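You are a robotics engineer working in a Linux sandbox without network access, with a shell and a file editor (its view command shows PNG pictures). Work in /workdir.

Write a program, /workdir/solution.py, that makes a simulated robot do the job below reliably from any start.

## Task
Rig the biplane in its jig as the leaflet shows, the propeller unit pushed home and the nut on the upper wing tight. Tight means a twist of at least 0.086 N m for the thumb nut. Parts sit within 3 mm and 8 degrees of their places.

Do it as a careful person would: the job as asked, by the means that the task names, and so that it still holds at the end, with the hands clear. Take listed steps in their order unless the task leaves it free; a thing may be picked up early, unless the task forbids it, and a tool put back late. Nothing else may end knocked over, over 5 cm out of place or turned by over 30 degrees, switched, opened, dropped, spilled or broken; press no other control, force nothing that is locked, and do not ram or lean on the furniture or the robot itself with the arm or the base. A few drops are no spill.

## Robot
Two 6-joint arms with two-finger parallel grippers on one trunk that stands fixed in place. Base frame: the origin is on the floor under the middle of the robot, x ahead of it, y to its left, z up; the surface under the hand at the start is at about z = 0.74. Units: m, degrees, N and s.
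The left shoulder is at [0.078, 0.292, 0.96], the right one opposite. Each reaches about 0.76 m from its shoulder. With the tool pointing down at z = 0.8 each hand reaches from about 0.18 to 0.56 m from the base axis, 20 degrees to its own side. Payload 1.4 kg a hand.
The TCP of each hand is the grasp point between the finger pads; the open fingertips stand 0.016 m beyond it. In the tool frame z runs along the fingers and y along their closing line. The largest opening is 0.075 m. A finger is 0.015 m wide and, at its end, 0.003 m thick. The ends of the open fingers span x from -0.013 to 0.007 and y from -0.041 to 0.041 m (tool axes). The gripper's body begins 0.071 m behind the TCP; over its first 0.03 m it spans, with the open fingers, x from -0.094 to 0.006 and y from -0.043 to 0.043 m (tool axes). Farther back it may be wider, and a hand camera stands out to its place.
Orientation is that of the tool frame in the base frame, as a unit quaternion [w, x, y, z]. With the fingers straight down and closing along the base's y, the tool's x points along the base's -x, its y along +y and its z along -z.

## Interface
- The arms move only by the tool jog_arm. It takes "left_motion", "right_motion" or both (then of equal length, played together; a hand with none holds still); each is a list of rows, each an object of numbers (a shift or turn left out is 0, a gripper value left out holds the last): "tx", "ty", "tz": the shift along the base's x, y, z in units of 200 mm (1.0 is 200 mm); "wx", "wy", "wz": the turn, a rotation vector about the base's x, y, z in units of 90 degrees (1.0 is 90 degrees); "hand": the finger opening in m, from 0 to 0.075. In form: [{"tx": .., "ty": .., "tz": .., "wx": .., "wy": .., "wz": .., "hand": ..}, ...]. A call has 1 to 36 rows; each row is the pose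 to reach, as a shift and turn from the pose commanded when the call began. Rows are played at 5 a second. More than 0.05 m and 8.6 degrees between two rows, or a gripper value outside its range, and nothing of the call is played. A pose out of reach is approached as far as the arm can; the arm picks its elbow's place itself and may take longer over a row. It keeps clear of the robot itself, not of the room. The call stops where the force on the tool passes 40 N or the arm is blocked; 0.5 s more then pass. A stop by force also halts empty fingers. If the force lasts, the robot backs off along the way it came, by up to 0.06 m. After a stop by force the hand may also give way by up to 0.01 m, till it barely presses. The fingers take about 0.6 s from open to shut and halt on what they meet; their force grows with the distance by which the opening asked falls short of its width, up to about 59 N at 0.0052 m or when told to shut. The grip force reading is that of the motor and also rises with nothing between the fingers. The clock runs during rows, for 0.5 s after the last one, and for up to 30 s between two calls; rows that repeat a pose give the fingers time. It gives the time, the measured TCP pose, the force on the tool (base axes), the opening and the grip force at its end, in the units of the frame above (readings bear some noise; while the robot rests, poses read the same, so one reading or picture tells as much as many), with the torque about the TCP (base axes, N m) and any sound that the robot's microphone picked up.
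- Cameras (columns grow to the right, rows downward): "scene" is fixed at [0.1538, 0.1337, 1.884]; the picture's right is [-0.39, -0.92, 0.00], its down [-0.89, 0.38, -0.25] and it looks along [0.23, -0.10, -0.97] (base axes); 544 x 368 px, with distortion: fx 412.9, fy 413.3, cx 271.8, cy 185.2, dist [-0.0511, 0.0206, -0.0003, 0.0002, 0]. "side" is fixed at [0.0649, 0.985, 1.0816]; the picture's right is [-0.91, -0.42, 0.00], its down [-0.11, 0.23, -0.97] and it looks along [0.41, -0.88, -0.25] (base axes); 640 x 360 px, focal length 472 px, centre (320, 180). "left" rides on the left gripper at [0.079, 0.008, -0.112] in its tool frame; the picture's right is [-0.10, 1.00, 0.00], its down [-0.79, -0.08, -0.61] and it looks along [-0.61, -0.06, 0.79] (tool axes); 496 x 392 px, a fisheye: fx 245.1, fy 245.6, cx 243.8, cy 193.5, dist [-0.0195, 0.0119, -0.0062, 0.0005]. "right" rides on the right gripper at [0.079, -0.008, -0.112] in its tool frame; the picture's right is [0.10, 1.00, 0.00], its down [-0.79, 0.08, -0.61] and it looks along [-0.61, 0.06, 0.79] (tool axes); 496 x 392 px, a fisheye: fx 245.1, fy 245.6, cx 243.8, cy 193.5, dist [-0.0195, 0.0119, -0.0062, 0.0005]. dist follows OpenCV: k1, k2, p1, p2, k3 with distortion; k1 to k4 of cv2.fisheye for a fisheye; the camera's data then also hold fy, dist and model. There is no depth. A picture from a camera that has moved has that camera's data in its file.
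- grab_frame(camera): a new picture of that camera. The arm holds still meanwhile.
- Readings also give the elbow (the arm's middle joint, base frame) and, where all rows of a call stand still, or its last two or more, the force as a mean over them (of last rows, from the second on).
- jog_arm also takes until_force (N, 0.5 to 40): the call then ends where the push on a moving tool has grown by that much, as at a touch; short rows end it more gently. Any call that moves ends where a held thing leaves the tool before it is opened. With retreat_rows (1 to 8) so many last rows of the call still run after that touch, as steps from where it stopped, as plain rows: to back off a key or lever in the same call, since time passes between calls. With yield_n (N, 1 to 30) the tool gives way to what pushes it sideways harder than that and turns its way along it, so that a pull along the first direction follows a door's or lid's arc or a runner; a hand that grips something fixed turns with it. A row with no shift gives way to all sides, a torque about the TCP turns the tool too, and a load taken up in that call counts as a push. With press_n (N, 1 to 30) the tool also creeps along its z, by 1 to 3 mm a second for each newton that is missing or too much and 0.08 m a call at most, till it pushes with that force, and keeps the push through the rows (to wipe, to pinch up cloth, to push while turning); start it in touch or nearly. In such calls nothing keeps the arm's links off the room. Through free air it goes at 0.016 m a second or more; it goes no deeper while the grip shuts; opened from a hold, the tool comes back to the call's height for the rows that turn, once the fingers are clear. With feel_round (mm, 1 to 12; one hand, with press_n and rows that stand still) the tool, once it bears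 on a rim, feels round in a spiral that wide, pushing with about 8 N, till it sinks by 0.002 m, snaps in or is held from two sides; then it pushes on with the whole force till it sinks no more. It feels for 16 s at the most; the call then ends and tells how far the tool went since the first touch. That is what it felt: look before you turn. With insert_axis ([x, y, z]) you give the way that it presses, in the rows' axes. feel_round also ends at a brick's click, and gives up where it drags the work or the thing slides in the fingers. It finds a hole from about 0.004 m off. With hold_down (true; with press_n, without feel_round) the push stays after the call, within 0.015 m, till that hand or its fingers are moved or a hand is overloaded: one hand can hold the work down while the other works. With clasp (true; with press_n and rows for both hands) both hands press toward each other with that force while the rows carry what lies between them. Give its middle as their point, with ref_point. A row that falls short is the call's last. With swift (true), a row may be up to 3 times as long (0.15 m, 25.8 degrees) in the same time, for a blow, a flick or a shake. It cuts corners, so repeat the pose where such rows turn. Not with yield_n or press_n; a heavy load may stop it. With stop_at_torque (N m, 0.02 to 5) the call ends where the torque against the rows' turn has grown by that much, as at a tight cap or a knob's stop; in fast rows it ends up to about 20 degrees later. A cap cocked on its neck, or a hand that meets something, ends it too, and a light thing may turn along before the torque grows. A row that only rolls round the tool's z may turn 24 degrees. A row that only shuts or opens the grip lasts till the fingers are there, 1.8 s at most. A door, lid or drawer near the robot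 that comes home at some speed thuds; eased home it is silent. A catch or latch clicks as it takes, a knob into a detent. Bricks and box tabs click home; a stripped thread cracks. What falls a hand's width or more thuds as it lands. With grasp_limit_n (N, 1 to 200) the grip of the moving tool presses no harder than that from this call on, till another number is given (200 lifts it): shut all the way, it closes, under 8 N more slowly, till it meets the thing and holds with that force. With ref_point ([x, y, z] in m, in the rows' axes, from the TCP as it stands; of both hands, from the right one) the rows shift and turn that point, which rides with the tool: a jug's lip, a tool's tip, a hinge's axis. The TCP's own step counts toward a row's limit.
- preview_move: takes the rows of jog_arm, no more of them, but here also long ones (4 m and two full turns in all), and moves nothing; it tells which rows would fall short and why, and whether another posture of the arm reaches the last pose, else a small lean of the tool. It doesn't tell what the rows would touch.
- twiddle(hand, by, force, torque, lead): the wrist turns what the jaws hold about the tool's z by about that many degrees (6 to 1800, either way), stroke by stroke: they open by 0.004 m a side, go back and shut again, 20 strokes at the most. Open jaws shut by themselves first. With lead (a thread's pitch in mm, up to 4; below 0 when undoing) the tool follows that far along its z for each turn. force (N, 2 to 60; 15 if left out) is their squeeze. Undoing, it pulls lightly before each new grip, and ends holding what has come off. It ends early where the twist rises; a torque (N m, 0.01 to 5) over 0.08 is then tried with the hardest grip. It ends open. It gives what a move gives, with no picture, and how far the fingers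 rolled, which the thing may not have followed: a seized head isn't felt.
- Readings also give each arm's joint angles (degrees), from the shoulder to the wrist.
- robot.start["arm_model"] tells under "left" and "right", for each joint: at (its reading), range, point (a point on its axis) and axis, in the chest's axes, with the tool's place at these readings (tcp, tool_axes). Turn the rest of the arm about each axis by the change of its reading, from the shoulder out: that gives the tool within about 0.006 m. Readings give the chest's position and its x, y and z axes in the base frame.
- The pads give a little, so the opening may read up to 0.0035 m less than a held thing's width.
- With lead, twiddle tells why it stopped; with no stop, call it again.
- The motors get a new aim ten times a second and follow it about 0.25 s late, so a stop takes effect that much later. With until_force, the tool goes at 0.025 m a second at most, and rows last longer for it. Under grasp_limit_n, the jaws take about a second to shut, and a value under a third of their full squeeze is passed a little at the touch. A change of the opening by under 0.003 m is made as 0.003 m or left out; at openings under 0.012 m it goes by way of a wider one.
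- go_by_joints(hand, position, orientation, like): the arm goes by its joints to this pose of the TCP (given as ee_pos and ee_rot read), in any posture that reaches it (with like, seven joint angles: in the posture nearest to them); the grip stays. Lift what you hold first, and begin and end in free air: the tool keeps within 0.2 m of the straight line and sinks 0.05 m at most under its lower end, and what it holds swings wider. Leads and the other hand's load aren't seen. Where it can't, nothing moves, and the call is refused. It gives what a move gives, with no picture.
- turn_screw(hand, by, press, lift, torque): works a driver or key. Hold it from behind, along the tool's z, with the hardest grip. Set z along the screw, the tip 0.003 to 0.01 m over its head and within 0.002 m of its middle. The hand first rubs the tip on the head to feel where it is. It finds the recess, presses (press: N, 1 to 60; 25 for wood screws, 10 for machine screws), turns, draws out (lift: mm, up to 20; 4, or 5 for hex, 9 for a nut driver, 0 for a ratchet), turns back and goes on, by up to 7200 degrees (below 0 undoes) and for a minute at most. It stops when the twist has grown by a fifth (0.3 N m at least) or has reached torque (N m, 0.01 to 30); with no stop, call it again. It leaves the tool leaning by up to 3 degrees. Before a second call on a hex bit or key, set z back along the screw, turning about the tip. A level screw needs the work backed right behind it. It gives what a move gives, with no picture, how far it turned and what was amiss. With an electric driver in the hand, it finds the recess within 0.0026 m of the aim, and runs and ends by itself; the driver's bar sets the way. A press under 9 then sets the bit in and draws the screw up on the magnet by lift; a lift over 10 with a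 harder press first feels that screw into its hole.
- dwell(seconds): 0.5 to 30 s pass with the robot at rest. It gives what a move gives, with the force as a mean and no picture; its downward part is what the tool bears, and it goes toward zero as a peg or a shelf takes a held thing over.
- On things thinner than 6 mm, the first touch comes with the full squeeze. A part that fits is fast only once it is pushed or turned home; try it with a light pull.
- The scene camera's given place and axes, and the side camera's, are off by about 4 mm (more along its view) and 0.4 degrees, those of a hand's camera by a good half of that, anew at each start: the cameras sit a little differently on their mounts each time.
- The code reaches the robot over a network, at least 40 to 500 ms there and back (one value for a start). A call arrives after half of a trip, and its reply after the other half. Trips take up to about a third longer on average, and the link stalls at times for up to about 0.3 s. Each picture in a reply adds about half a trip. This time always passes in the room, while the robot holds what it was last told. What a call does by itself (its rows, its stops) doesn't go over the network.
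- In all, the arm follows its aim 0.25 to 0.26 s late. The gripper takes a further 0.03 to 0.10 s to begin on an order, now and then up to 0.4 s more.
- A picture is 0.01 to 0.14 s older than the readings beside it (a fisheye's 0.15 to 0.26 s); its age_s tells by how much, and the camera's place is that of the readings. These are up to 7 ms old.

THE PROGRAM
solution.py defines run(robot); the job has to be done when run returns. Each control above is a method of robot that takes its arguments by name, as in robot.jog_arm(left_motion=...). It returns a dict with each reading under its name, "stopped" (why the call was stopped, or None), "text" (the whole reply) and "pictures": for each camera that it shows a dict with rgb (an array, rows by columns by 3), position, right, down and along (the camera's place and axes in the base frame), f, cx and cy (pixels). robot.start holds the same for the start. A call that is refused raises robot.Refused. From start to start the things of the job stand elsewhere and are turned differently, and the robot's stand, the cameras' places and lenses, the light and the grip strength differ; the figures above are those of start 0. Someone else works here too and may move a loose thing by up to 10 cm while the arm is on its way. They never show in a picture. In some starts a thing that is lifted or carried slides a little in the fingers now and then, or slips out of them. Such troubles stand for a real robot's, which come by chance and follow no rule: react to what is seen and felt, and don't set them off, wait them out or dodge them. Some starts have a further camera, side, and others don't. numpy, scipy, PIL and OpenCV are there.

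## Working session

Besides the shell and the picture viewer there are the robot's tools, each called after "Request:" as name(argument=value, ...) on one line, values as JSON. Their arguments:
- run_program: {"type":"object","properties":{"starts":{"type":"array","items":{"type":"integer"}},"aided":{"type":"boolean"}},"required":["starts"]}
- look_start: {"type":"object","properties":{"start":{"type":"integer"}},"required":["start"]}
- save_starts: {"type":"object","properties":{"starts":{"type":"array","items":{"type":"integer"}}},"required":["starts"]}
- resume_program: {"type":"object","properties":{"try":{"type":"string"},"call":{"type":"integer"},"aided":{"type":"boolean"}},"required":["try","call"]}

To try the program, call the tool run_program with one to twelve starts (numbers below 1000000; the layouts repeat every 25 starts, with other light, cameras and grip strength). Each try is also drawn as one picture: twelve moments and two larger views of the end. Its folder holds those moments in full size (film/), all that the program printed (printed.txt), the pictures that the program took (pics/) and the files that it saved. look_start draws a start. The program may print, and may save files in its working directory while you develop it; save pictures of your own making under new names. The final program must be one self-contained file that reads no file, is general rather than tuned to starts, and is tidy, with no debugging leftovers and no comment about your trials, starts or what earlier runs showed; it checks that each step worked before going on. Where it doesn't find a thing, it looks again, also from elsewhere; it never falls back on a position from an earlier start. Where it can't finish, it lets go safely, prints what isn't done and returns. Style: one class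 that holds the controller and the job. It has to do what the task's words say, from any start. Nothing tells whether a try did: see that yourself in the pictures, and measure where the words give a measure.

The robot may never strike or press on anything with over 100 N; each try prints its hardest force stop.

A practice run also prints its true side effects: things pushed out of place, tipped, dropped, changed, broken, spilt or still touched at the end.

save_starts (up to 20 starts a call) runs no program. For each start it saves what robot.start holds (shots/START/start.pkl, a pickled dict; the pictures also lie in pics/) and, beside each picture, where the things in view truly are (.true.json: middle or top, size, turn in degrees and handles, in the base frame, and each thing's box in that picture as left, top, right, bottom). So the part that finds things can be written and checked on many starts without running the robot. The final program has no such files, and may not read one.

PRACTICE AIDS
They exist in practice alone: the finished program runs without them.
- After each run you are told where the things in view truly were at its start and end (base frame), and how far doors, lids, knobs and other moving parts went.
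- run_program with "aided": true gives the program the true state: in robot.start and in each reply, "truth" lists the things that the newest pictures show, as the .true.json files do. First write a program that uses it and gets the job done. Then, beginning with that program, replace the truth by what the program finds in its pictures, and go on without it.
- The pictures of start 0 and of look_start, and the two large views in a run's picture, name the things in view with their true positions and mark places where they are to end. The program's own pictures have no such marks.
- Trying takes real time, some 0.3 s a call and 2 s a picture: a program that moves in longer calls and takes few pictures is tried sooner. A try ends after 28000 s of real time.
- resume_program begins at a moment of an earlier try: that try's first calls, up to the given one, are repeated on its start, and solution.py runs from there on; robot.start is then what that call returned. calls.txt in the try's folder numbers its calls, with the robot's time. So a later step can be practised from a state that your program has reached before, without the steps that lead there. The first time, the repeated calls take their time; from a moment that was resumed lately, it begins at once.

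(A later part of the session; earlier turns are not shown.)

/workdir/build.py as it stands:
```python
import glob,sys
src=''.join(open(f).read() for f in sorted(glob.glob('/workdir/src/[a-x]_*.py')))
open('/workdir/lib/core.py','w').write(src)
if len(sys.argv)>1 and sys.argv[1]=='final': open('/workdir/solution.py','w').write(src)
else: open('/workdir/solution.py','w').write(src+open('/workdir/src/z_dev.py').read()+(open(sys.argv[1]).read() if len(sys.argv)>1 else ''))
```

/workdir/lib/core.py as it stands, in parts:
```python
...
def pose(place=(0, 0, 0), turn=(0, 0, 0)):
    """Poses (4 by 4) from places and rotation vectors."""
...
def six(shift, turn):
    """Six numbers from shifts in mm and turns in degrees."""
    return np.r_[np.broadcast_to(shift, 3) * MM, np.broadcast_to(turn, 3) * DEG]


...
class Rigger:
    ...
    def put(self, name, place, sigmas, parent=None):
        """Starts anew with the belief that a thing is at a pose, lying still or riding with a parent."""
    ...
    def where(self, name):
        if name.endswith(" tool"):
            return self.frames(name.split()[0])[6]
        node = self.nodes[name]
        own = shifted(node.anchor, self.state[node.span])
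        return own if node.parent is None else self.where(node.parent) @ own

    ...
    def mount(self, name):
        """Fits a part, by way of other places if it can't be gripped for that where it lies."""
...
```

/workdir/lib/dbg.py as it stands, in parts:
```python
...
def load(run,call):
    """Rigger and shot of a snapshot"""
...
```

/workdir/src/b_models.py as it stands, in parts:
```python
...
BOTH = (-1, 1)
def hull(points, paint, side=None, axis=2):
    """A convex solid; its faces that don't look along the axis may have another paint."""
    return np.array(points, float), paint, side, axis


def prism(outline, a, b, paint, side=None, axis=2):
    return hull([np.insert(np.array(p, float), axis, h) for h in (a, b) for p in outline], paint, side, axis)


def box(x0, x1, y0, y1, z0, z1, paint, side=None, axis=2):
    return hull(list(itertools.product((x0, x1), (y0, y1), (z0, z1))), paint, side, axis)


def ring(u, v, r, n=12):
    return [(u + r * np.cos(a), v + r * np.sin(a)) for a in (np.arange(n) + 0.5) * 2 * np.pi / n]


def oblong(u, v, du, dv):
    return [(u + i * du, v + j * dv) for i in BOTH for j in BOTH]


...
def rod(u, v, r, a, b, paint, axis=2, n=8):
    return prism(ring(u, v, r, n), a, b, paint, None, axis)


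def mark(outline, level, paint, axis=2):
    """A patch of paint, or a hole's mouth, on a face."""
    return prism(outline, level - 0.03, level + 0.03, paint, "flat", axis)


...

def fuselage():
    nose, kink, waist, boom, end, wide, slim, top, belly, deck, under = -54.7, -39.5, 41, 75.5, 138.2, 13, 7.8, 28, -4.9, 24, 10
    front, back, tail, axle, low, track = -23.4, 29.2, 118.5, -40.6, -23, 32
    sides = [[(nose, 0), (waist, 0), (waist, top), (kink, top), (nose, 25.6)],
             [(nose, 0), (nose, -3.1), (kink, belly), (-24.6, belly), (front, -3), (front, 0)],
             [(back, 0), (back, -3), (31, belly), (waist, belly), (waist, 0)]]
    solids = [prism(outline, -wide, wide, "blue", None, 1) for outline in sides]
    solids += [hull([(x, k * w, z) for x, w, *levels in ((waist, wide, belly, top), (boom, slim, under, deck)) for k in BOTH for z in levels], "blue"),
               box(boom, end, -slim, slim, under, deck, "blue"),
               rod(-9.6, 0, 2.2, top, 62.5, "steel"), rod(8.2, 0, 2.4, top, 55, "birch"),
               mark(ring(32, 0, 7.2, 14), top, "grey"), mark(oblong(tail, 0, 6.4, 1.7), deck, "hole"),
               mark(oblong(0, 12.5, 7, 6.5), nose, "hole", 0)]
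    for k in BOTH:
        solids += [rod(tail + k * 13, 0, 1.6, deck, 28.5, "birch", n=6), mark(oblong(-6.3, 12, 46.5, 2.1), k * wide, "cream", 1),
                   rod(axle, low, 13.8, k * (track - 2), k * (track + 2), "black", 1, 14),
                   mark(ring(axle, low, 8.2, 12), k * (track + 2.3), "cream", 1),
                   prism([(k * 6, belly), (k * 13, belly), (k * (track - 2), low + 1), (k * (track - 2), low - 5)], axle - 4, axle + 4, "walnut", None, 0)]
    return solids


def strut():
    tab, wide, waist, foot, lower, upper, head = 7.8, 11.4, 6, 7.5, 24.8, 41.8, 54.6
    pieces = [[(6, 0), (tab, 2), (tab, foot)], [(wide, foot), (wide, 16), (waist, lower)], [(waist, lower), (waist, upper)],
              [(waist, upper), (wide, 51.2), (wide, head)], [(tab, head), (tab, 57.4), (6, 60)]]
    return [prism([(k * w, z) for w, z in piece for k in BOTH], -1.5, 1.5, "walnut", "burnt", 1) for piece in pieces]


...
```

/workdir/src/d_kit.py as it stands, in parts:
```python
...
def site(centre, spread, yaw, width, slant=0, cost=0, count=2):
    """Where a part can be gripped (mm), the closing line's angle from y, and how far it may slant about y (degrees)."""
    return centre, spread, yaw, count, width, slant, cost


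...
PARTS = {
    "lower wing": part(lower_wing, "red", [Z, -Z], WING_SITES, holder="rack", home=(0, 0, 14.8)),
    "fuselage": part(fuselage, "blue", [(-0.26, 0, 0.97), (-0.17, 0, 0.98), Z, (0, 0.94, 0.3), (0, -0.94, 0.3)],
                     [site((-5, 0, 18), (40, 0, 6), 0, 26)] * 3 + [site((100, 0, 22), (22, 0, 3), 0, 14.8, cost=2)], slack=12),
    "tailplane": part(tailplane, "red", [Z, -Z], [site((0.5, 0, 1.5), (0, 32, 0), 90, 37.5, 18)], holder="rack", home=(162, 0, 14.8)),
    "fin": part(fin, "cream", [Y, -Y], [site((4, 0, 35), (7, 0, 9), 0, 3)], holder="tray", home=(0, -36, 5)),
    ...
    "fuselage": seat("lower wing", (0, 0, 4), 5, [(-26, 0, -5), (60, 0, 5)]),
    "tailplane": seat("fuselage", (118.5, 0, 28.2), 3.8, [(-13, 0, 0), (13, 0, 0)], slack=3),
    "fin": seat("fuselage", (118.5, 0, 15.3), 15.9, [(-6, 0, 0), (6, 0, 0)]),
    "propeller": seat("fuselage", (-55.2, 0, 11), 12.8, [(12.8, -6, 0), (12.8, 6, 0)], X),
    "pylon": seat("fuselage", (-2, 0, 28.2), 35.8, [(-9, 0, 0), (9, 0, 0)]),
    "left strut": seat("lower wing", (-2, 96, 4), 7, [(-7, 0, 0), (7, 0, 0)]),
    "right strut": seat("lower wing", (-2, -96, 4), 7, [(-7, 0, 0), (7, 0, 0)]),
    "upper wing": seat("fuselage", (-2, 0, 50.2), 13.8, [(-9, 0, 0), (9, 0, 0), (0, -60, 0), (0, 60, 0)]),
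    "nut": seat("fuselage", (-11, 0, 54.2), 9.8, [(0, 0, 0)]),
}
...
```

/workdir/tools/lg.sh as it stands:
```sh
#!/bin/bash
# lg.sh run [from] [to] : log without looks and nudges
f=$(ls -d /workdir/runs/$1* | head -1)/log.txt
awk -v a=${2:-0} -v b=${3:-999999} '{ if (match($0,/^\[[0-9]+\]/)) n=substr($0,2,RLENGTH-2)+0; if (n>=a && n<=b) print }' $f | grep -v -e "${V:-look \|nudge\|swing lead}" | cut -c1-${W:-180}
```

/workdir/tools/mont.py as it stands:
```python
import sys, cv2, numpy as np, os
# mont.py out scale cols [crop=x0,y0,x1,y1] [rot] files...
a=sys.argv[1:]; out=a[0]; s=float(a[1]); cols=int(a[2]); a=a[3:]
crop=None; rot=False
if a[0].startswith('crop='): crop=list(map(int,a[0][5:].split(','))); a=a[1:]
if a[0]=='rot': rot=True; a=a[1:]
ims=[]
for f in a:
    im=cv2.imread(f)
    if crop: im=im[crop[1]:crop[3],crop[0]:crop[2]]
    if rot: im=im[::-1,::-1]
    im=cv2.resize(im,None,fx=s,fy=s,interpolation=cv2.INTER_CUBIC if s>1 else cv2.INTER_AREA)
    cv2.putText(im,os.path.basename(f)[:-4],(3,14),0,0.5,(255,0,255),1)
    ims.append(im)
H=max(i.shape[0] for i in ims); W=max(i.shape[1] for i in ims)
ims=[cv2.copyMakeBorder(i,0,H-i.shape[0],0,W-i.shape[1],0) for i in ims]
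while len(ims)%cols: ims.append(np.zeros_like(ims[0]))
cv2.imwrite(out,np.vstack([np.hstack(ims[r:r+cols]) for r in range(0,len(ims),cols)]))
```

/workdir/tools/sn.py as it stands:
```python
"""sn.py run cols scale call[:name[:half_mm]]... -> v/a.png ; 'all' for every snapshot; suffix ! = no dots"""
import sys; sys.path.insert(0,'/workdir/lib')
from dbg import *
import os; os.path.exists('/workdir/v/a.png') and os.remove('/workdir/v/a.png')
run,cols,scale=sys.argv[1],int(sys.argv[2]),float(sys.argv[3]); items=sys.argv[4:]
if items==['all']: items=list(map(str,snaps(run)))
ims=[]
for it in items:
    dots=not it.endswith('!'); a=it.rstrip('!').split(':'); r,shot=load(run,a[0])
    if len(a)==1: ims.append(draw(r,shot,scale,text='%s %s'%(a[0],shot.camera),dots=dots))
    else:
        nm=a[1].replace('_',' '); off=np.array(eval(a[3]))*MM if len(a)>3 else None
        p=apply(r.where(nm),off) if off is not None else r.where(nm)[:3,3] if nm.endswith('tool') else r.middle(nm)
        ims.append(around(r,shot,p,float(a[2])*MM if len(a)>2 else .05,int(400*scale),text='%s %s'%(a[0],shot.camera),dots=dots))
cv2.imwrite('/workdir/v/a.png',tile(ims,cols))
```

View /workdir/v/a.png

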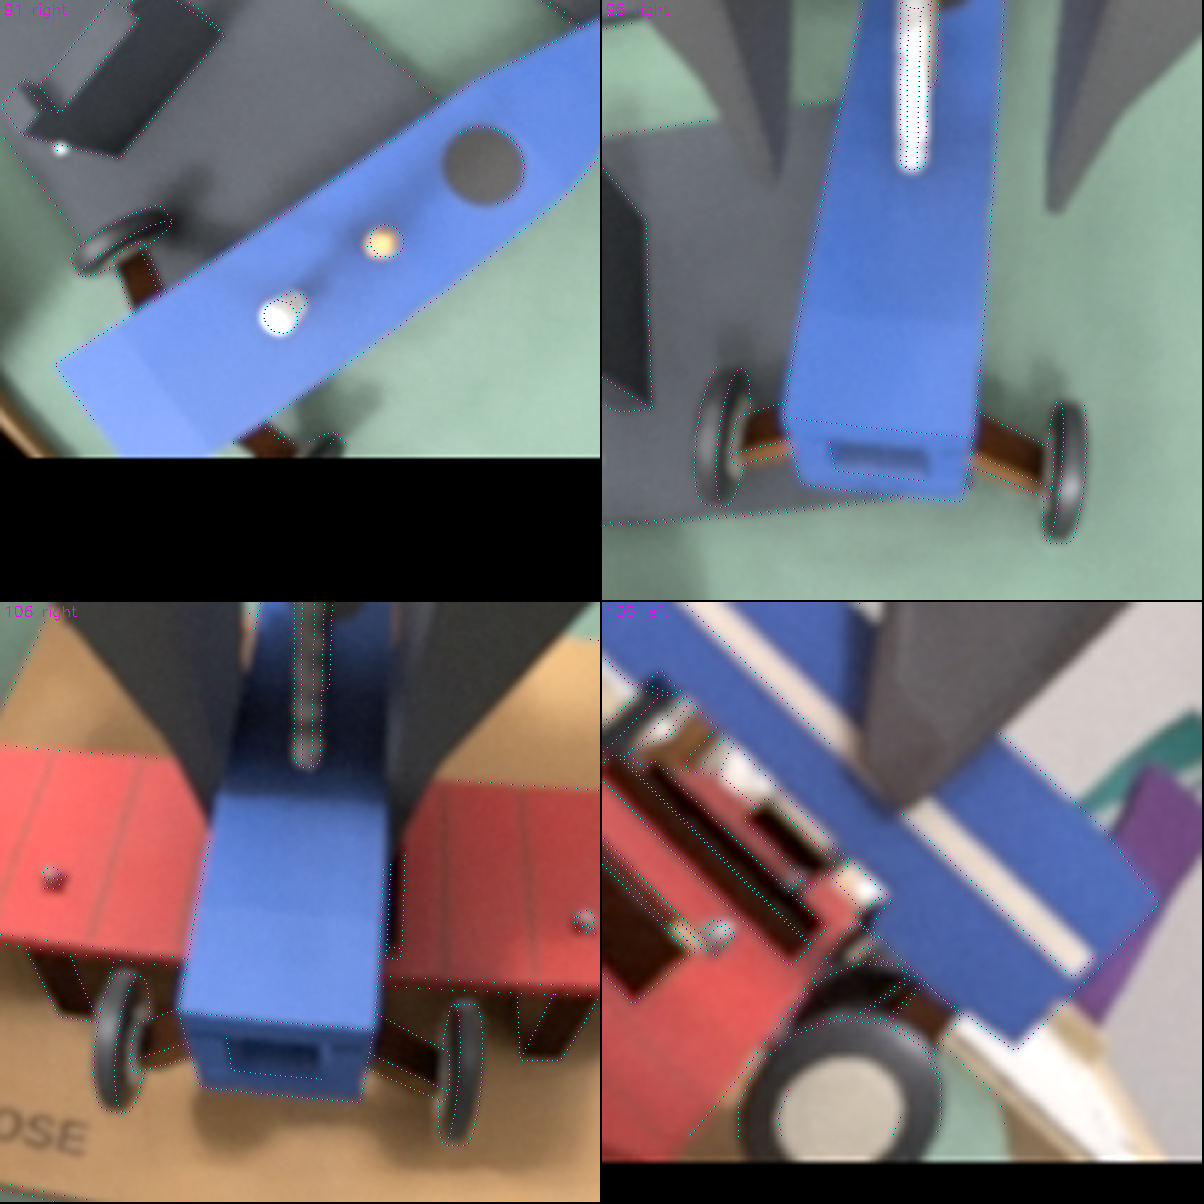

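```bash
cd /workdir && python3 - <<'E'
p='/workdir/src/b_models.py'
s=open(p).read()
a=s.index('def fuselage():'); b=s.index('def strut():')
s=s[:a]+'''def fuselage():
    nose, kink, waist, boom, end, wide, slim, top, belly, deck, under = -57.5, -42.5, 38, 72.3, 135, 13, 7.8, 28, -4.9, 24.3, 10.1
    notch, lip, tail, axle, low, track = 26.2, 27.8, 115.7, -43.4, -23, 32
    sides = [[(nose, 0), (waist, 0), (waist, top), (kink, top), (nose, 25.9)],
             [(nose, 0), (nose, -3.2), (kink, belly), (-lip, belly), (-notch, -3), (-notch, 0)],
             [(notch, 0), (notch, -3), (lip, belly), (waist, belly), (waist, 0)]]
    solids = [prism(outline, -wide, wide, "blue", None, 1) for outline in sides]
    solids += [hull([(x, k * w, z) for x, w, *levels in ((waist, wide, belly, top), (boom, slim, under, deck)) for k in BOTH for z in levels], "blue"),
               box(boom, end, -slim, slim, under, deck, "blue"),
               rod(-12.4, 0, 2.2, top, 63, "steel"), rod(5.2, 0, 2.4, top, 54.8, "birch"),
               mark(ring(29.6, 0, 7.2, 14), top, "grey"), mark(oblong(tail, 0, 6.4, 1.7), deck, "hole"),
               mark(oblong(0, 13, 7.2, 6.5), nose, "hole", 0)]
    for k in BOTH:
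        solids += [rod(tail + k * 12.9, 0, 1.8, deck, 28, "birch", n=6), mark(oblong(-9.3, 12, 46.5, 2.1), k * wide, "cream", 1),
                   rod(axle, low, 13.8, k * (track - 2), k * (track + 2), "black", 1, 14),
                   mark(ring(axle, low, 8.1, 12), k * (track + 2.3), "cream", 1),
                   prism([(k * 6.5, belly), (k * 13, belly), (k * (track - 2), low + 0.5), (k * (track - 2), low - 5)], axle - 4, axle + 4, "walnut", None, 0)]
    return solids


'''+s[b:]
open(p,'w').write(s)
p='/workdir/src/d_kit.py'
s=open(p).read()
s=s.replace('[site((-5, 0, 18), (40, 0, 6), 0, 26)] * 3 + [site((100, 0, 22), (22, 0, 3), 0, 14.8, cost=2)]','[site((-5, 0, 18), (40, 0, 6), 0, 26)] * 3 + [site((97, 0, 18), (22, 0, 3), 0, 15.6, cost=2)]')
s=s.replace('(118.5, 0, 28.2), 3.8','(115.7, 0, 24.3), 3.8').replace('(118.5, 0, 15.3), 15.9','(115.7, 0, 11.4), 15.9').replace('(-55.2, 0, 11), 12.8','(-57.5, 0, 13), 12.8')
s=s.replace('(-2, 0, 28.2), 35.8','(-3.6, 0, 28), 35.5').replace('(-2, 0, 50.2), 13.8','(-3.6, 0, 50), 13.5').replace('(-11, 0, 54.2), 9.8','(-12.4, 0, 54), 9.5')
s=s.replace('(-2, 96, 4), 7,','(-2, 96, 0), 11,').replace('(-2, -96, 4), 7,','(-2, -96, 0), 11,')
open(p,'w').write(s)
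E
cat > /tmp/x1.py <<'E'


class Trial(Dev):
    def trial(self, resumed):
        self.fitted.append("lower wing")
        self.put("lower wing", self.where("lower wing"), six(0.2, 0.3), "jig")
        self.put("fuselage", self.where("fuselage") @ pose(0.003 * X), six(1, 1.5))
        for name in list(PARTS)[1:4]:
            self.mount(name)
E
python3 build.py /tmp/x1.py
```

```text
(no output)
```

Request:
resume_program(try="018_start9", call=88)

```text
start 9: the program ran to its end; ended at 711 s after 223 calls; force stops 0; side effects: none; picture: runs/020_start9/film.png
truly, at the start (base frame, m): lower wing middle [0.395, 0.27, 0.76], turned -90.0 degrees; upper wing middle [0.477, 0.27, 0.757], turned -90.0 degrees; tailplane middle [0.557, 0.27, 0.756], turned -90.0 degrees; fuselage middle [0.547, 0.071, 0.775], turned -98.0 degrees; wing strut middle [0.537, -0.364, 0.775], turned -90.0 degrees; wing strut middle [0.537, -0.4, 0.775], turned -90.0 degrees; wing pylon middle [0.615, -0.305, 0.751], turned -146.0 degrees; tail fin middle [0.542, -0.436, 0.77], turned -90.0 degrees; propeller unit middle [0.411, -0.4, 0.771], turned -90.0 degrees; thumb nut middle [0.56, -0.174, 0.746], turned 9.0 degrees; mailing box lid flap middle [0.3, -0.581, 0.741], turned to 0.0 degrees (shut 90.0, open 0.0); mailing box left lid wing middle [0.191, -0.671, 0.741], turned to 0.0 degrees (shut 90.0, open 0.0); mailing box lid middle [0.3, -0.673, 0.741], turned to 0.0 degrees (shut 90.0, open 0.0); mailing box right lid wing middle [0.409, -0.671, 0.741], turned to 0.0 degrees (shut 90.0, open 0.0); mailing box left back ear middle [0.181, -0.771, 0.741], turned to 0.0 degrees (shut 90.0, open 0.0); mailing box back wall middle [0.3, -0.77, 0.741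], turned to -0.0 degrees (shut 90.0, open 0.0)
truly, at the end (base frame, m): lower wing middle [0.465, -0.035, 0.79], turned -90.0 degrees; upper wing middle [0.477, 0.27, 0.757], turned -90.0 degrees; tailplane middle [0.539, -0.107, 0.75], turned -90.0 degrees; fuselage middle [0.485, -0.032, 0.807], turned 73.0 degrees; wing strut middle [0.537, -0.364, 0.775], turned -90.0 degrees; wing strut middle [0.537, -0.4, 0.775], turned -90.0 degrees; wing pylon middle [0.615, -0.305, 0.751], turned -146.0 degrees; tail fin middle [0.542, -0.436, 0.77], turned -90.0 degrees; propeller unit middle [0.411, -0.4, 0.771], turned -90.0 degrees; thumb nut middle [0.56, -0.174, 0.746], turned 9.0 degrees; biplane leaflet middle [0.722, -0.015, 0.885], turned -90.0 degrees
truly, parts that move: mailing box lid flap turns from 90 (shut) to 0 (open) degrees: 0 at the start, 0 to 0 on the way, 0 at the end; mailing box left lid wing turns from 90 (shut) to 0 (open) degrees: 0 at the start, 0 to 0 on the way, 0 at the end; mailing box lid turns from 90 (shut) to 0 (open) degrees: 0 at the start, 0 to 0 on the way, 0 at the end; mailing box right lid wing turns from 90 (shut) to 0 (open) degrees: 0 at the start, 0 to 0 on the way, 0 at the end; mailing box left back ear turns from 90 (shut) to 0 (open) degrees: 0 at the start, 0 to 0 on the way, 0 at the end; mailing box back wall turns from 90 (shut) to 0 (open) degrees: -0 at the start, -0 to -0 on the way, -0 at the end; mailing box right back ear turns from 90 (shut) to 0 (open) degrees: 0 at the start, 0 to 0 on the way, 0 at the end; pendant lamp rocker turns from -7 (shut) to 7 (open) degrees: 7 at the start, 7 to 7 on the way, 7 at the end
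Traceback (most recent call last):
  File "solution.py", line 1923, in run
    r.work() if not hasattr(r, "trial") else r.trial(resumed)
                                             ~~~~~~~^^^^^^^^^
  File "solution.py", line 1936, in trial
    self.mount(name)
    ~~~~~~~~~~^^^^^^
  File "solution.py", line 1735, in mount
    self.find(name)
    ~~~~~~~~~^^^^^^
  File "solution.py", line 1727, in find
    raise RuntimeError(f"the {name} wasn't found")
RuntimeError: the tailplane wasn't found
```

```bash
cd /workdir && tools/lg.sh 020 | head -120
```

```text
[91] plan fuselage right  0.0 lean 6 7 at [-3.93  0.   17.65] 11.2s
[94] settle right True [ 0.62  0.16  1.06 -0.1  -0.08  0.19] in 1
[96] settle right True [ 0.44 -0.2   0.4  -0.07 -0.21 -0.03] in 1
[100] take fuselage True width 25.6 force 26.3 off plan [-0.32 -0.01  0.95  0.86 -0.41  0.38]
[100] MARK taken fuselage clock 236.8
[105]     miss 4.47 gaps [-0.87  3.89 17.48 -0.98  2.59 18.32] rot [ 0.69 -0.57 -0.79] doubt 0.42
[108]     miss 2.98 gaps [ 4.12  4.26 13.    3.86  4.31 15.02] rot [ 1.01 -1.35  0.17] doubt 0.40
[111]     miss 1.87 gaps [ 2.93  3.39 12.76  2.74  3.54 14.33] rot [ 0.86 -1.04  0.21] doubt 0.39
[114]     miss 1.36 gaps [ 2.17  2.86 12.67  2.    3.07 13.98] rot [ 0.75 -0.87  0.24] doubt 0.39
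[117]     miss 1.35 gaps [ 2.27  2.79 12.54  2.11  3.07 13.82] rot [ 0.78 -0.85  0.28] doubt 0.39
[120]     miss 1.21 gaps [ 1.76  2.52 12.55  1.62  2.8  13.64] rot [ 0.68 -0.73  0.27] doubt 0.40
[123]     miss 1.09 gaps [ 1.07  1.93 10.25  0.97  2.27 11.09] rot [ 0.56 -0.56  0.29] doubt 0.40
[126]     miss 0.27 gaps [ 1.84  1.35 10.15  1.7   1.38 11.24] rot [ 0.32 -0.73  0.06] doubt 0.40
[133]     swung gaps [-0.46  0.06  2.12 -0.44  0.2   1.96] rot [-0.14  0.11  0.08] doubt 0.40
[136]     lowered gaps [ 0.28  0.56 -0.07  0.24  0.87  0.22] rot [ 0.06 -0.19  0.22] doubt 0.40
[136] MARK inserted fuselage clock 283.1
[140]     released gaps [ 0.03  0.35 -0.18  0.07  0.42 -0.49] rot [0.14 0.2  0.07] doubt 0.38
[140] MARK fitted fuselage clock 287.9
[143] plan tailplane left  8.5 lean 54 56 at [  0.5  -22.57   1.5 ] 8.1s
[146] settle left True [ 0.26 -0.21 -1.03 -0.16 -0.08  0.05] in 1
[149] settle left True [ 0.   -0.52  0.46  0.92 -0.12 -0.47] in 2
[153] take tailplane True width 37.2 force 26.6 off plan [-0.05 -0.23  0.57  1.08 -0.07 -0.42]
[153] MARK taken tailplane clock 325.2
[158]     miss 4.00 gaps [-0.8  -1.07 21.31 -0.81 -1.38 21.86] rot [-2.4  -1.2  -0.71] doubt 1.03
[161]     miss 2.64 gaps [-1.98 -0.77  7.83 -1.98 -0.88  7.95] rot [-2.06 -0.25 -0.27] doubt 0.97
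[164]     miss 1.16 gaps [ 1.44 -0.46  6.27  1.43 -0.52  6.86] rot [-1.62 -1.3  -0.14] doubt 0.94
[167]     miss 0.46 gaps [ 0.7  -0.1   6.1   0.7  -0.08  6.51] rot [-1.54 -0.92  0.04] doubt 0.93
[170]     miss 0.22 gaps [ 0.29 -0.1   6.17  0.28  0.03  6.47] rot [-1.51 -0.66  0.28] doubt 0.92
[178]     swung gaps [-3.3  -0.34 -2.89 -3.3  -0.13 -3.22] rot [-1.1   0.74  0.46] doubt 0.91
[180] refit fuselage 0.11 -> 0.45 [-1.45  3.94 13.72  6.03  9.9  -2.28]
[181] refit fuselage 0.32 -> 0.42 [ 1.42  0.48  0.48 -0.44 -0.13 -0.47]
[181]     lowered gaps [-3.63 -0.42  1.17 -4.04  0.69  5.64] rot [ -8.39 -10.07   1.73] doubt 2.64
[184] STOP jog_arm clock: 377.4 | left_ee_pos: [0.5894, -0.0676, 0.8289] | left_ee_rot: [0.386, 0.678, 0.548, -0.303] | left_wrist_force: [-6.0, 3.3, 0.6] | left_torque: [0.05, -0.
[187] refit tailplane 0.15 -> 0.74 [-0.2   3.22 -0.26  0.84 -0.04 -1.09]
[187]     lowered gaps [ 5.5  -1.1  -5.5   4.9  -2.48 -0.12] rot [ -6.45 -11.76  -3.74] doubt 3.27
[187] MARK inserted tailplane clock 378.2
[190] refit fuselage 0.14 -> 0.47 [  5.12  -2.84 -10.25  -5.51  -6.97   2.2 ]
[190] refit nut 0.17 -> 0.57 [ 0.05  0.   -0.08 -0.09 -0.1  -0.03]
[191]     released gaps [ 4.25  0.12 -7.64  4.16 -0.88 -5.72] rot [-2.84 -4.17 -2.31] doubt 1.82
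[195] plan tailplane left  1.9 lean 58 52 at [ 0.5  29.66  1.5 ] 3.7s
[199] take tailplane False width 53.2 force 0.1 off plan [ -1.19 -49.42 -21.12  -0.66  -0.46   0.13]
[202] plan tailplane left  2.0 lean 54 48 at [ 0.5  29.09  1.5 ] 3.6s
[206] take tailplane False width 53.2 force 0.1 off plan [  7.43 -51.65 -16.3   -0.91  -2.09  -0.09]
[209] refit tailplane 0.28 -> 0.75 [ 1.07 -0.21  0.92  2.22  1.21 -1.62]
[209] plan tailplane right  2.3 lean 57 62 at [  0.5  -29.28   1.5 ] 3.4s
[212] settle right True [-0.6  -0.41 -0.13  0.25 -0.41 -0.22] in 1
[213] refit tailplane 0.23 -> 0.67 [-0.76 -0.06  1.62  1.78 -1.92 -2.75]
[219] settle right False [ 1.95  0.11  5.18  0.15 -1.46 -1.5 ] in 6
[223] refit tailplane 0.28 -> 0.44 [-1.2   1.53  2.89  2.29 -2.88  0.52]
[223] take tailplane True width 35.2 force 26.3 off plan [-1.06  1.46  6.22  2.69 -2.92  0.48]
[223] MARK taken tailplane clock 505.7
[228]     miss 10.03 gaps [-20.42  -2.97 -33.82 -20.58  -2.77 -36.7 ] rot [-0.98  6.35  0.5 ] doubt 3.50
[230] refit lower wing 0.24 -> 0.42 [-0.94  0.69  0.21  0.62  2.18 -0.03]
[231]     miss 12.98 gaps [-20.59  -6.11 -30.71 -20.67  -6.2  -32.79] rot [-2.56  4.59 -0.11] doubt 10.93
[234]     miss 11.85 gaps [-21.18  -5.49 -35.67 -21.27  -5.26 -37.85] rot [-0.4   4.8   0.53] doubt 10.86
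[237]     miss 10.06 gaps [-19.55  -7.53 -38.7  -19.63  -7.56 -40.75] rot [-1.75  4.54 -0.  ] doubt 11.02
[240]     miss 20.20 gaps [-24.43  -7.24 -19.22 -24.56  -7.04 -21.82] rot [0.21 5.73 0.43] doubt 10.76
[243]     miss 9.20 gaps [-15.02  -6.37 -27.04 -15.03  -6.07 -27.86] rot [-0.98  1.8   0.68] doubt 11.37
[246]     miss 10.41 gaps [-18.3   -6.46 -32.77 -18.34  -6.07 -34.06] rot [-0.58  2.85  0.86] doubt 11.10
[249]     miss 14.27 gaps [-24.03  -7.29 -37.69 -24.14  -7.03 -40.08] rot [-0.6   5.28  0.6 ] doubt 10.58
[252]     miss 10.75 gaps [-19.62  -6.32 -35.22 -19.69  -6.13 -37.11] rot [-0.78  4.16  0.44] doubt 10.91
[255]     miss 16.76 gaps [-26.08  -7.89 -36.58 -26.26  -7.96 -39.64] rot [-1.84  6.77 -0.05] doubt 10.45
[258]     miss 11.25 gaps [-18.87  -7.54 -32.89 -18.93  -7.22 -34.52] rot [-0.44  3.59  0.73] doubt 11.00
[261]     miss 11.35 gaps [-20.26  -7.95 -37.01 -20.32  -7.71 -38.83] rot [-1.    4.    0.57] doubt 10.93
[264]     miss 12.72 gaps [-18.97  -7.93 -29.05 -19.02  -7.73 -30.56] rot [-1.38  3.32  0.47] doubt 11.05
[267]     miss 12.24 gaps [-19.17  -8.11 -31.36 -19.22  -7.88 -33.04] rot [-0.5   3.69  0.54] doubt 11.04
[270]     miss 7.04 gaps [-13.37  -6.77 -30.52 -13.38  -6.42 -31.1 ] rot [-0.93  1.27  0.76] doubt 11.46
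[273]     miss 10.74 gaps [-18.18  -6.63 -31.46 -18.23  -6.37 -32.97] rot [-0.73  3.34  0.58] doubt 11.11
[276]     miss 11.30 gaps [-19.58  -7.89 -35.32 -19.65  -7.83 -37.23] rot [-1.51  4.2   0.18] doubt 11.03
[279]     miss 15.33 gaps [-25.02  -7.87 -37.77 -25.17  -7.73 -40.56] rot [-1.12  6.16  0.37] doubt 10.55
[282]     miss 12.56 gaps [-19.77  -8.22 -32.28 -19.83  -8.08 -34.05] rot [-1.36  3.91  0.37] doubt 10.97
[285]     miss 8.37 gaps [-15.85  -6.47 -32.36 -15.87  -6.03 -33.24] rot [-0.77  1.93  0.98] doubt 11.25
[288]     miss 11.52 gaps [-20.94  -6.24 -36.55 -21.03  -6.01 -38.63] rot [-1.08  4.58  0.54] doubt 10.90
[291]     miss 10.61 gaps [-18.16  -7.72 -33.36 -18.21  -7.6  -35.02] rot [-1.3   3.66  0.29] doubt 11.13
[294]     miss 12.46 gaps [-21.79  -5.85 -35.77 -21.89  -5.69 -38.05] rot [-0.94  5.03  0.4 ] doubt 10.86
[297]     miss 14.21 gaps [-23.84  -8.48 -38.53 -23.97  -8.37 -41.1 ] rot [-1.35  5.68  0.31] doubt 10.66
[301]     swung gaps [-19.86  -7.81 -37.1  -19.93  -7.55 -38.95] rot [-0.98  4.07  0.61] doubt 10.97
[304]     lowered gaps [-19.8   -7.52 -36.06 -19.87  -7.33 -37.98] rot [-0.86  4.22  0.46] doubt 10.99
[304] MARK inserted tailplane clock 686.9
[308]     released gaps [-19.8   -7.52 -36.06 -19.87  -7.33 -37.98] rot [-0.86  4.22  0.46] doubt 10.70
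[310] refit fuselage 0.30 -> 0.40 [-1.32  0.32  1.38  0.64  0.06  5.03]
[311] search tailplane scene False
[311] Traceback (most recent call last):
  File "solution.py", line 1923, in run
    r.work() if not hasattr(r, "trial") else r.trial(resumed)
                                             ~~~~~~~^^^^^^^^^
  File "solution.py", line 1936, in trial
    self.mount(name)
    ~~~~~~~~~~^^^^^^
  File "solution.py", line 1735, in mount
    self.find(name)
    ~~~~~~~~~^^^^^^
  File "solution.py", line 1727, in find
    raise RuntimeError(f"the {name} wasn't found")
RuntimeError: the tailplane wasn't found

[311] MARK end clock 703.9
```

```bash
cd /workdir && V=nudge tools/lg.sh 020 168 181; python3 tools/sn.py 020 2 1.5 '169:fuselage:60:(100,0,20)' '170:fuselage:90:(60,0,20)' '177:fuselage:60:(100,0,20)' '178:fuselage:90:(60,0,20)'
```

```text
[169] look left q 0.53 jig 116/0.49 LW 31/0.40 fus 156/0.55 nut 17/0.49 tai 36/0.31
[170] look right q 0.72 jig 51/0.78 LW 72/0.70 fin 7/0.60 LS 7/0.76 RS 8/0.74 fus 48/0.39 pro 29/0.73 nut 27/0.46 tai 8/0.75
[170]     miss 0.22 gaps [ 0.29 -0.1   6.17  0.28  0.03  6.47] rot [-1.51 -0.66  0.28] doubt 0.92
[171]   swing lead 1.89 [ 0.02  0.26  0.31 -0.23 -0.05 -0.07] h 2.30
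[172]   swing lead 2.19 [ 0.01  0.35  0.21 -0.22 -0.05 -0.07] h 1.85
[173]   swing lead 2.49 [-0.05  0.46  0.18 -0.34 -0.03 -0.07] h 1.01
[177] look left q 0.35 jig 131/0.54 LW 31/0.26 fus 119/0.11 pyl 8/0.02 nut 14/0.48 tai 42/0.29
[178] look right q 0.69 jig 48/0.76 LW 72/0.69 fin 7/0.59 LS 7/0.76 RS 8/0.73 fus 43/0.17 pro 29/0.70 nut 27/0.54 tai 12/0.84
[178]     swung gaps [-3.3  -0.34 -2.89 -3.3  -0.13 -3.22] rot [-1.1   0.74  0.46] doubt 0.91
[180] refit fuselage 0.11 -> 0.45 [-1.45  3.94 13.72  6.03  9.9  -2.28]
[180] look left q 0.35 jig 131/0.54 LW 31/0.27 fus 154/0.45 pyl 10/0.02 nut 15/0.48 tai 43/0.31
[181] refit fuselage 0.32 -> 0.42 [ 1.42  0.48  0.48 -0.44 -0.13 -0.47]
[181] look right q 0.72 jig 50/0.76 LW 78/0.66 fin 7/0.61 LS 7/0.75 RS 8/0.74 fus 23/0.42 pro 29/0.70 nut 27/0.49 tai 12/0.83
[181]     lowered gaps [-3.63 -0.42  1.17 -4.04  0.69  5.64] rot [ -8.39 -10.07   1.73] doubt 2.64
```

View /workdir/v/a.png

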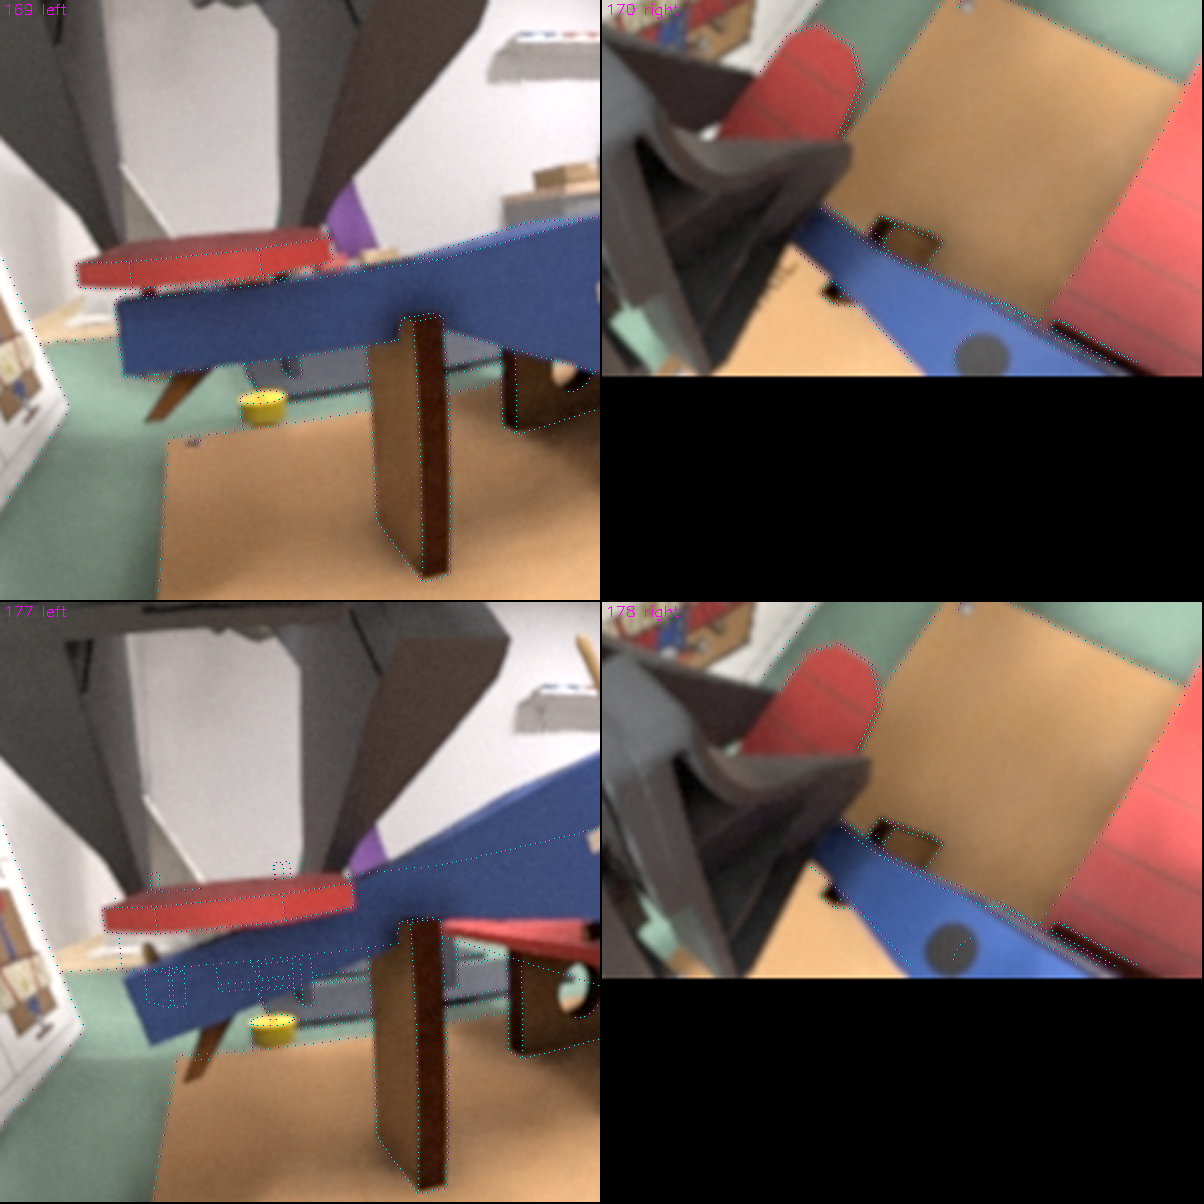

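```bash
cd /workdir && python3 tools/ortho.py fuselage 1 0 85 145 -10 45 2 9 020:155 020:157 020:139 020:140 && cp v/a.png v/b.png && python3 tools/ortho.py tailplane 2 3 -25 25 -60 60 4 5.5 020:143 020:145 020:148 020:170 && python3 tools/mont.py v/c.png 1 1 v/b.png v/a.png
```

```text
Traceback (most recent call last):
  File "/workdir/tools/ortho.py", line 11, in <module>
    r,shot=load(run,c)
           ~~~~^^^^^^^
  File "/workdir/lib/dbg.py", line 33, in load
    mem,shot=pickle.load(open(f'{run}/snaps/{int(call):04d}.pkl','rb')); vars(r).update(mem); r.covariance=r.covariance.astype(float); shot.image=shot.image.astype(np.float32)
                         ~~~~^^^^^^^^^^^^^^^^^^^^^^^^^^^^^^^^^^^^^^^^^
FileNotFoundError: [Errno 2] No such file or directory: '/workdir/runs/020_start9/snaps/0148.pkl'
```

View /workdir/v/c.png

```text
The path /workdir/v/c.png does not exist. Please provide a valid path.
```

```bash
cd /workdir && V=nudge tools/lg.sh 020 137 160 | grep look; python3 tools/ortho.py tailplane 2 3 -25 25 -60 60 4 5.5 020:143 020:145 020:147 020:150 && python3 tools/mont.py v/c.png 1 1 v/b.png v/a.png
```

```text
[139] look left q 0.66 jig 95/0.67 LW 84/0.63 RS 3/0.70 UW 16/0.87 nut 7/0.46 fus 106/0.55
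[140] look right q 0.63 jig 104/0.69 LW 175/0.59 tai 17/0.54 LS 8/0.84 UW 47/0.73 fus 178/0.44 pyl 12/0.79 nut 26/0.47
[143] look left q 0.81 jig 25/0.75 tai 64/0.78 UW 57/0.83 fus 20/0.85
[145] look left q 0.63 jig 43/0.60 LW 4/0.42 tai 45/0.62 UW 66/0.59 fus 54/0.64 pyl 5/0.78 nut 5/0.10
[147] look left q 0.62 jig 35/0.55 LW 3/0.55 tai 58/0.57 UW 56/0.61 fus 51/0.57 pyl 4/0.85 nut 4/0.53
[150] look left q 0.55 jig 20/0.34 LW 3/0.34 tai 39/0.23 UW 22/0.60 fus 47/0.60 pyl 4/0.85
[153] look left q 0.66 jig 31/0.52 LW 9/0.61 UW 59/0.70 fus 47/0.49 tai 37/0.51
[155] look left q 0.52 jig 97/0.44 LW 31/0.33 fin 5/0.47 LS 6/0.74 RS 7/0.77 fus 186/0.57 pro 13/0.43 tai 37/0.39
[157] look left q 0.52 jig 99/0.47 LW 31/0.36 fin 5/0.50 LS 6/0.62 RS 7/0.78 fus 189/0.54 pro 13/0.45 tai 37/0.40
[158] look right q 0.71 jig 50/0.78 LW 73/0.69 fin 7/0.61 LS 8/0.78 RS 8/0.71 fus 54/0.42 pro 29/0.71 nut 27/0.43 tai 6/0.84
[160] look left q 0.53 jig 115/0.48 LW 30/0.39 fus 161/0.55 nut 17/0.50 tai 39/0.41
```

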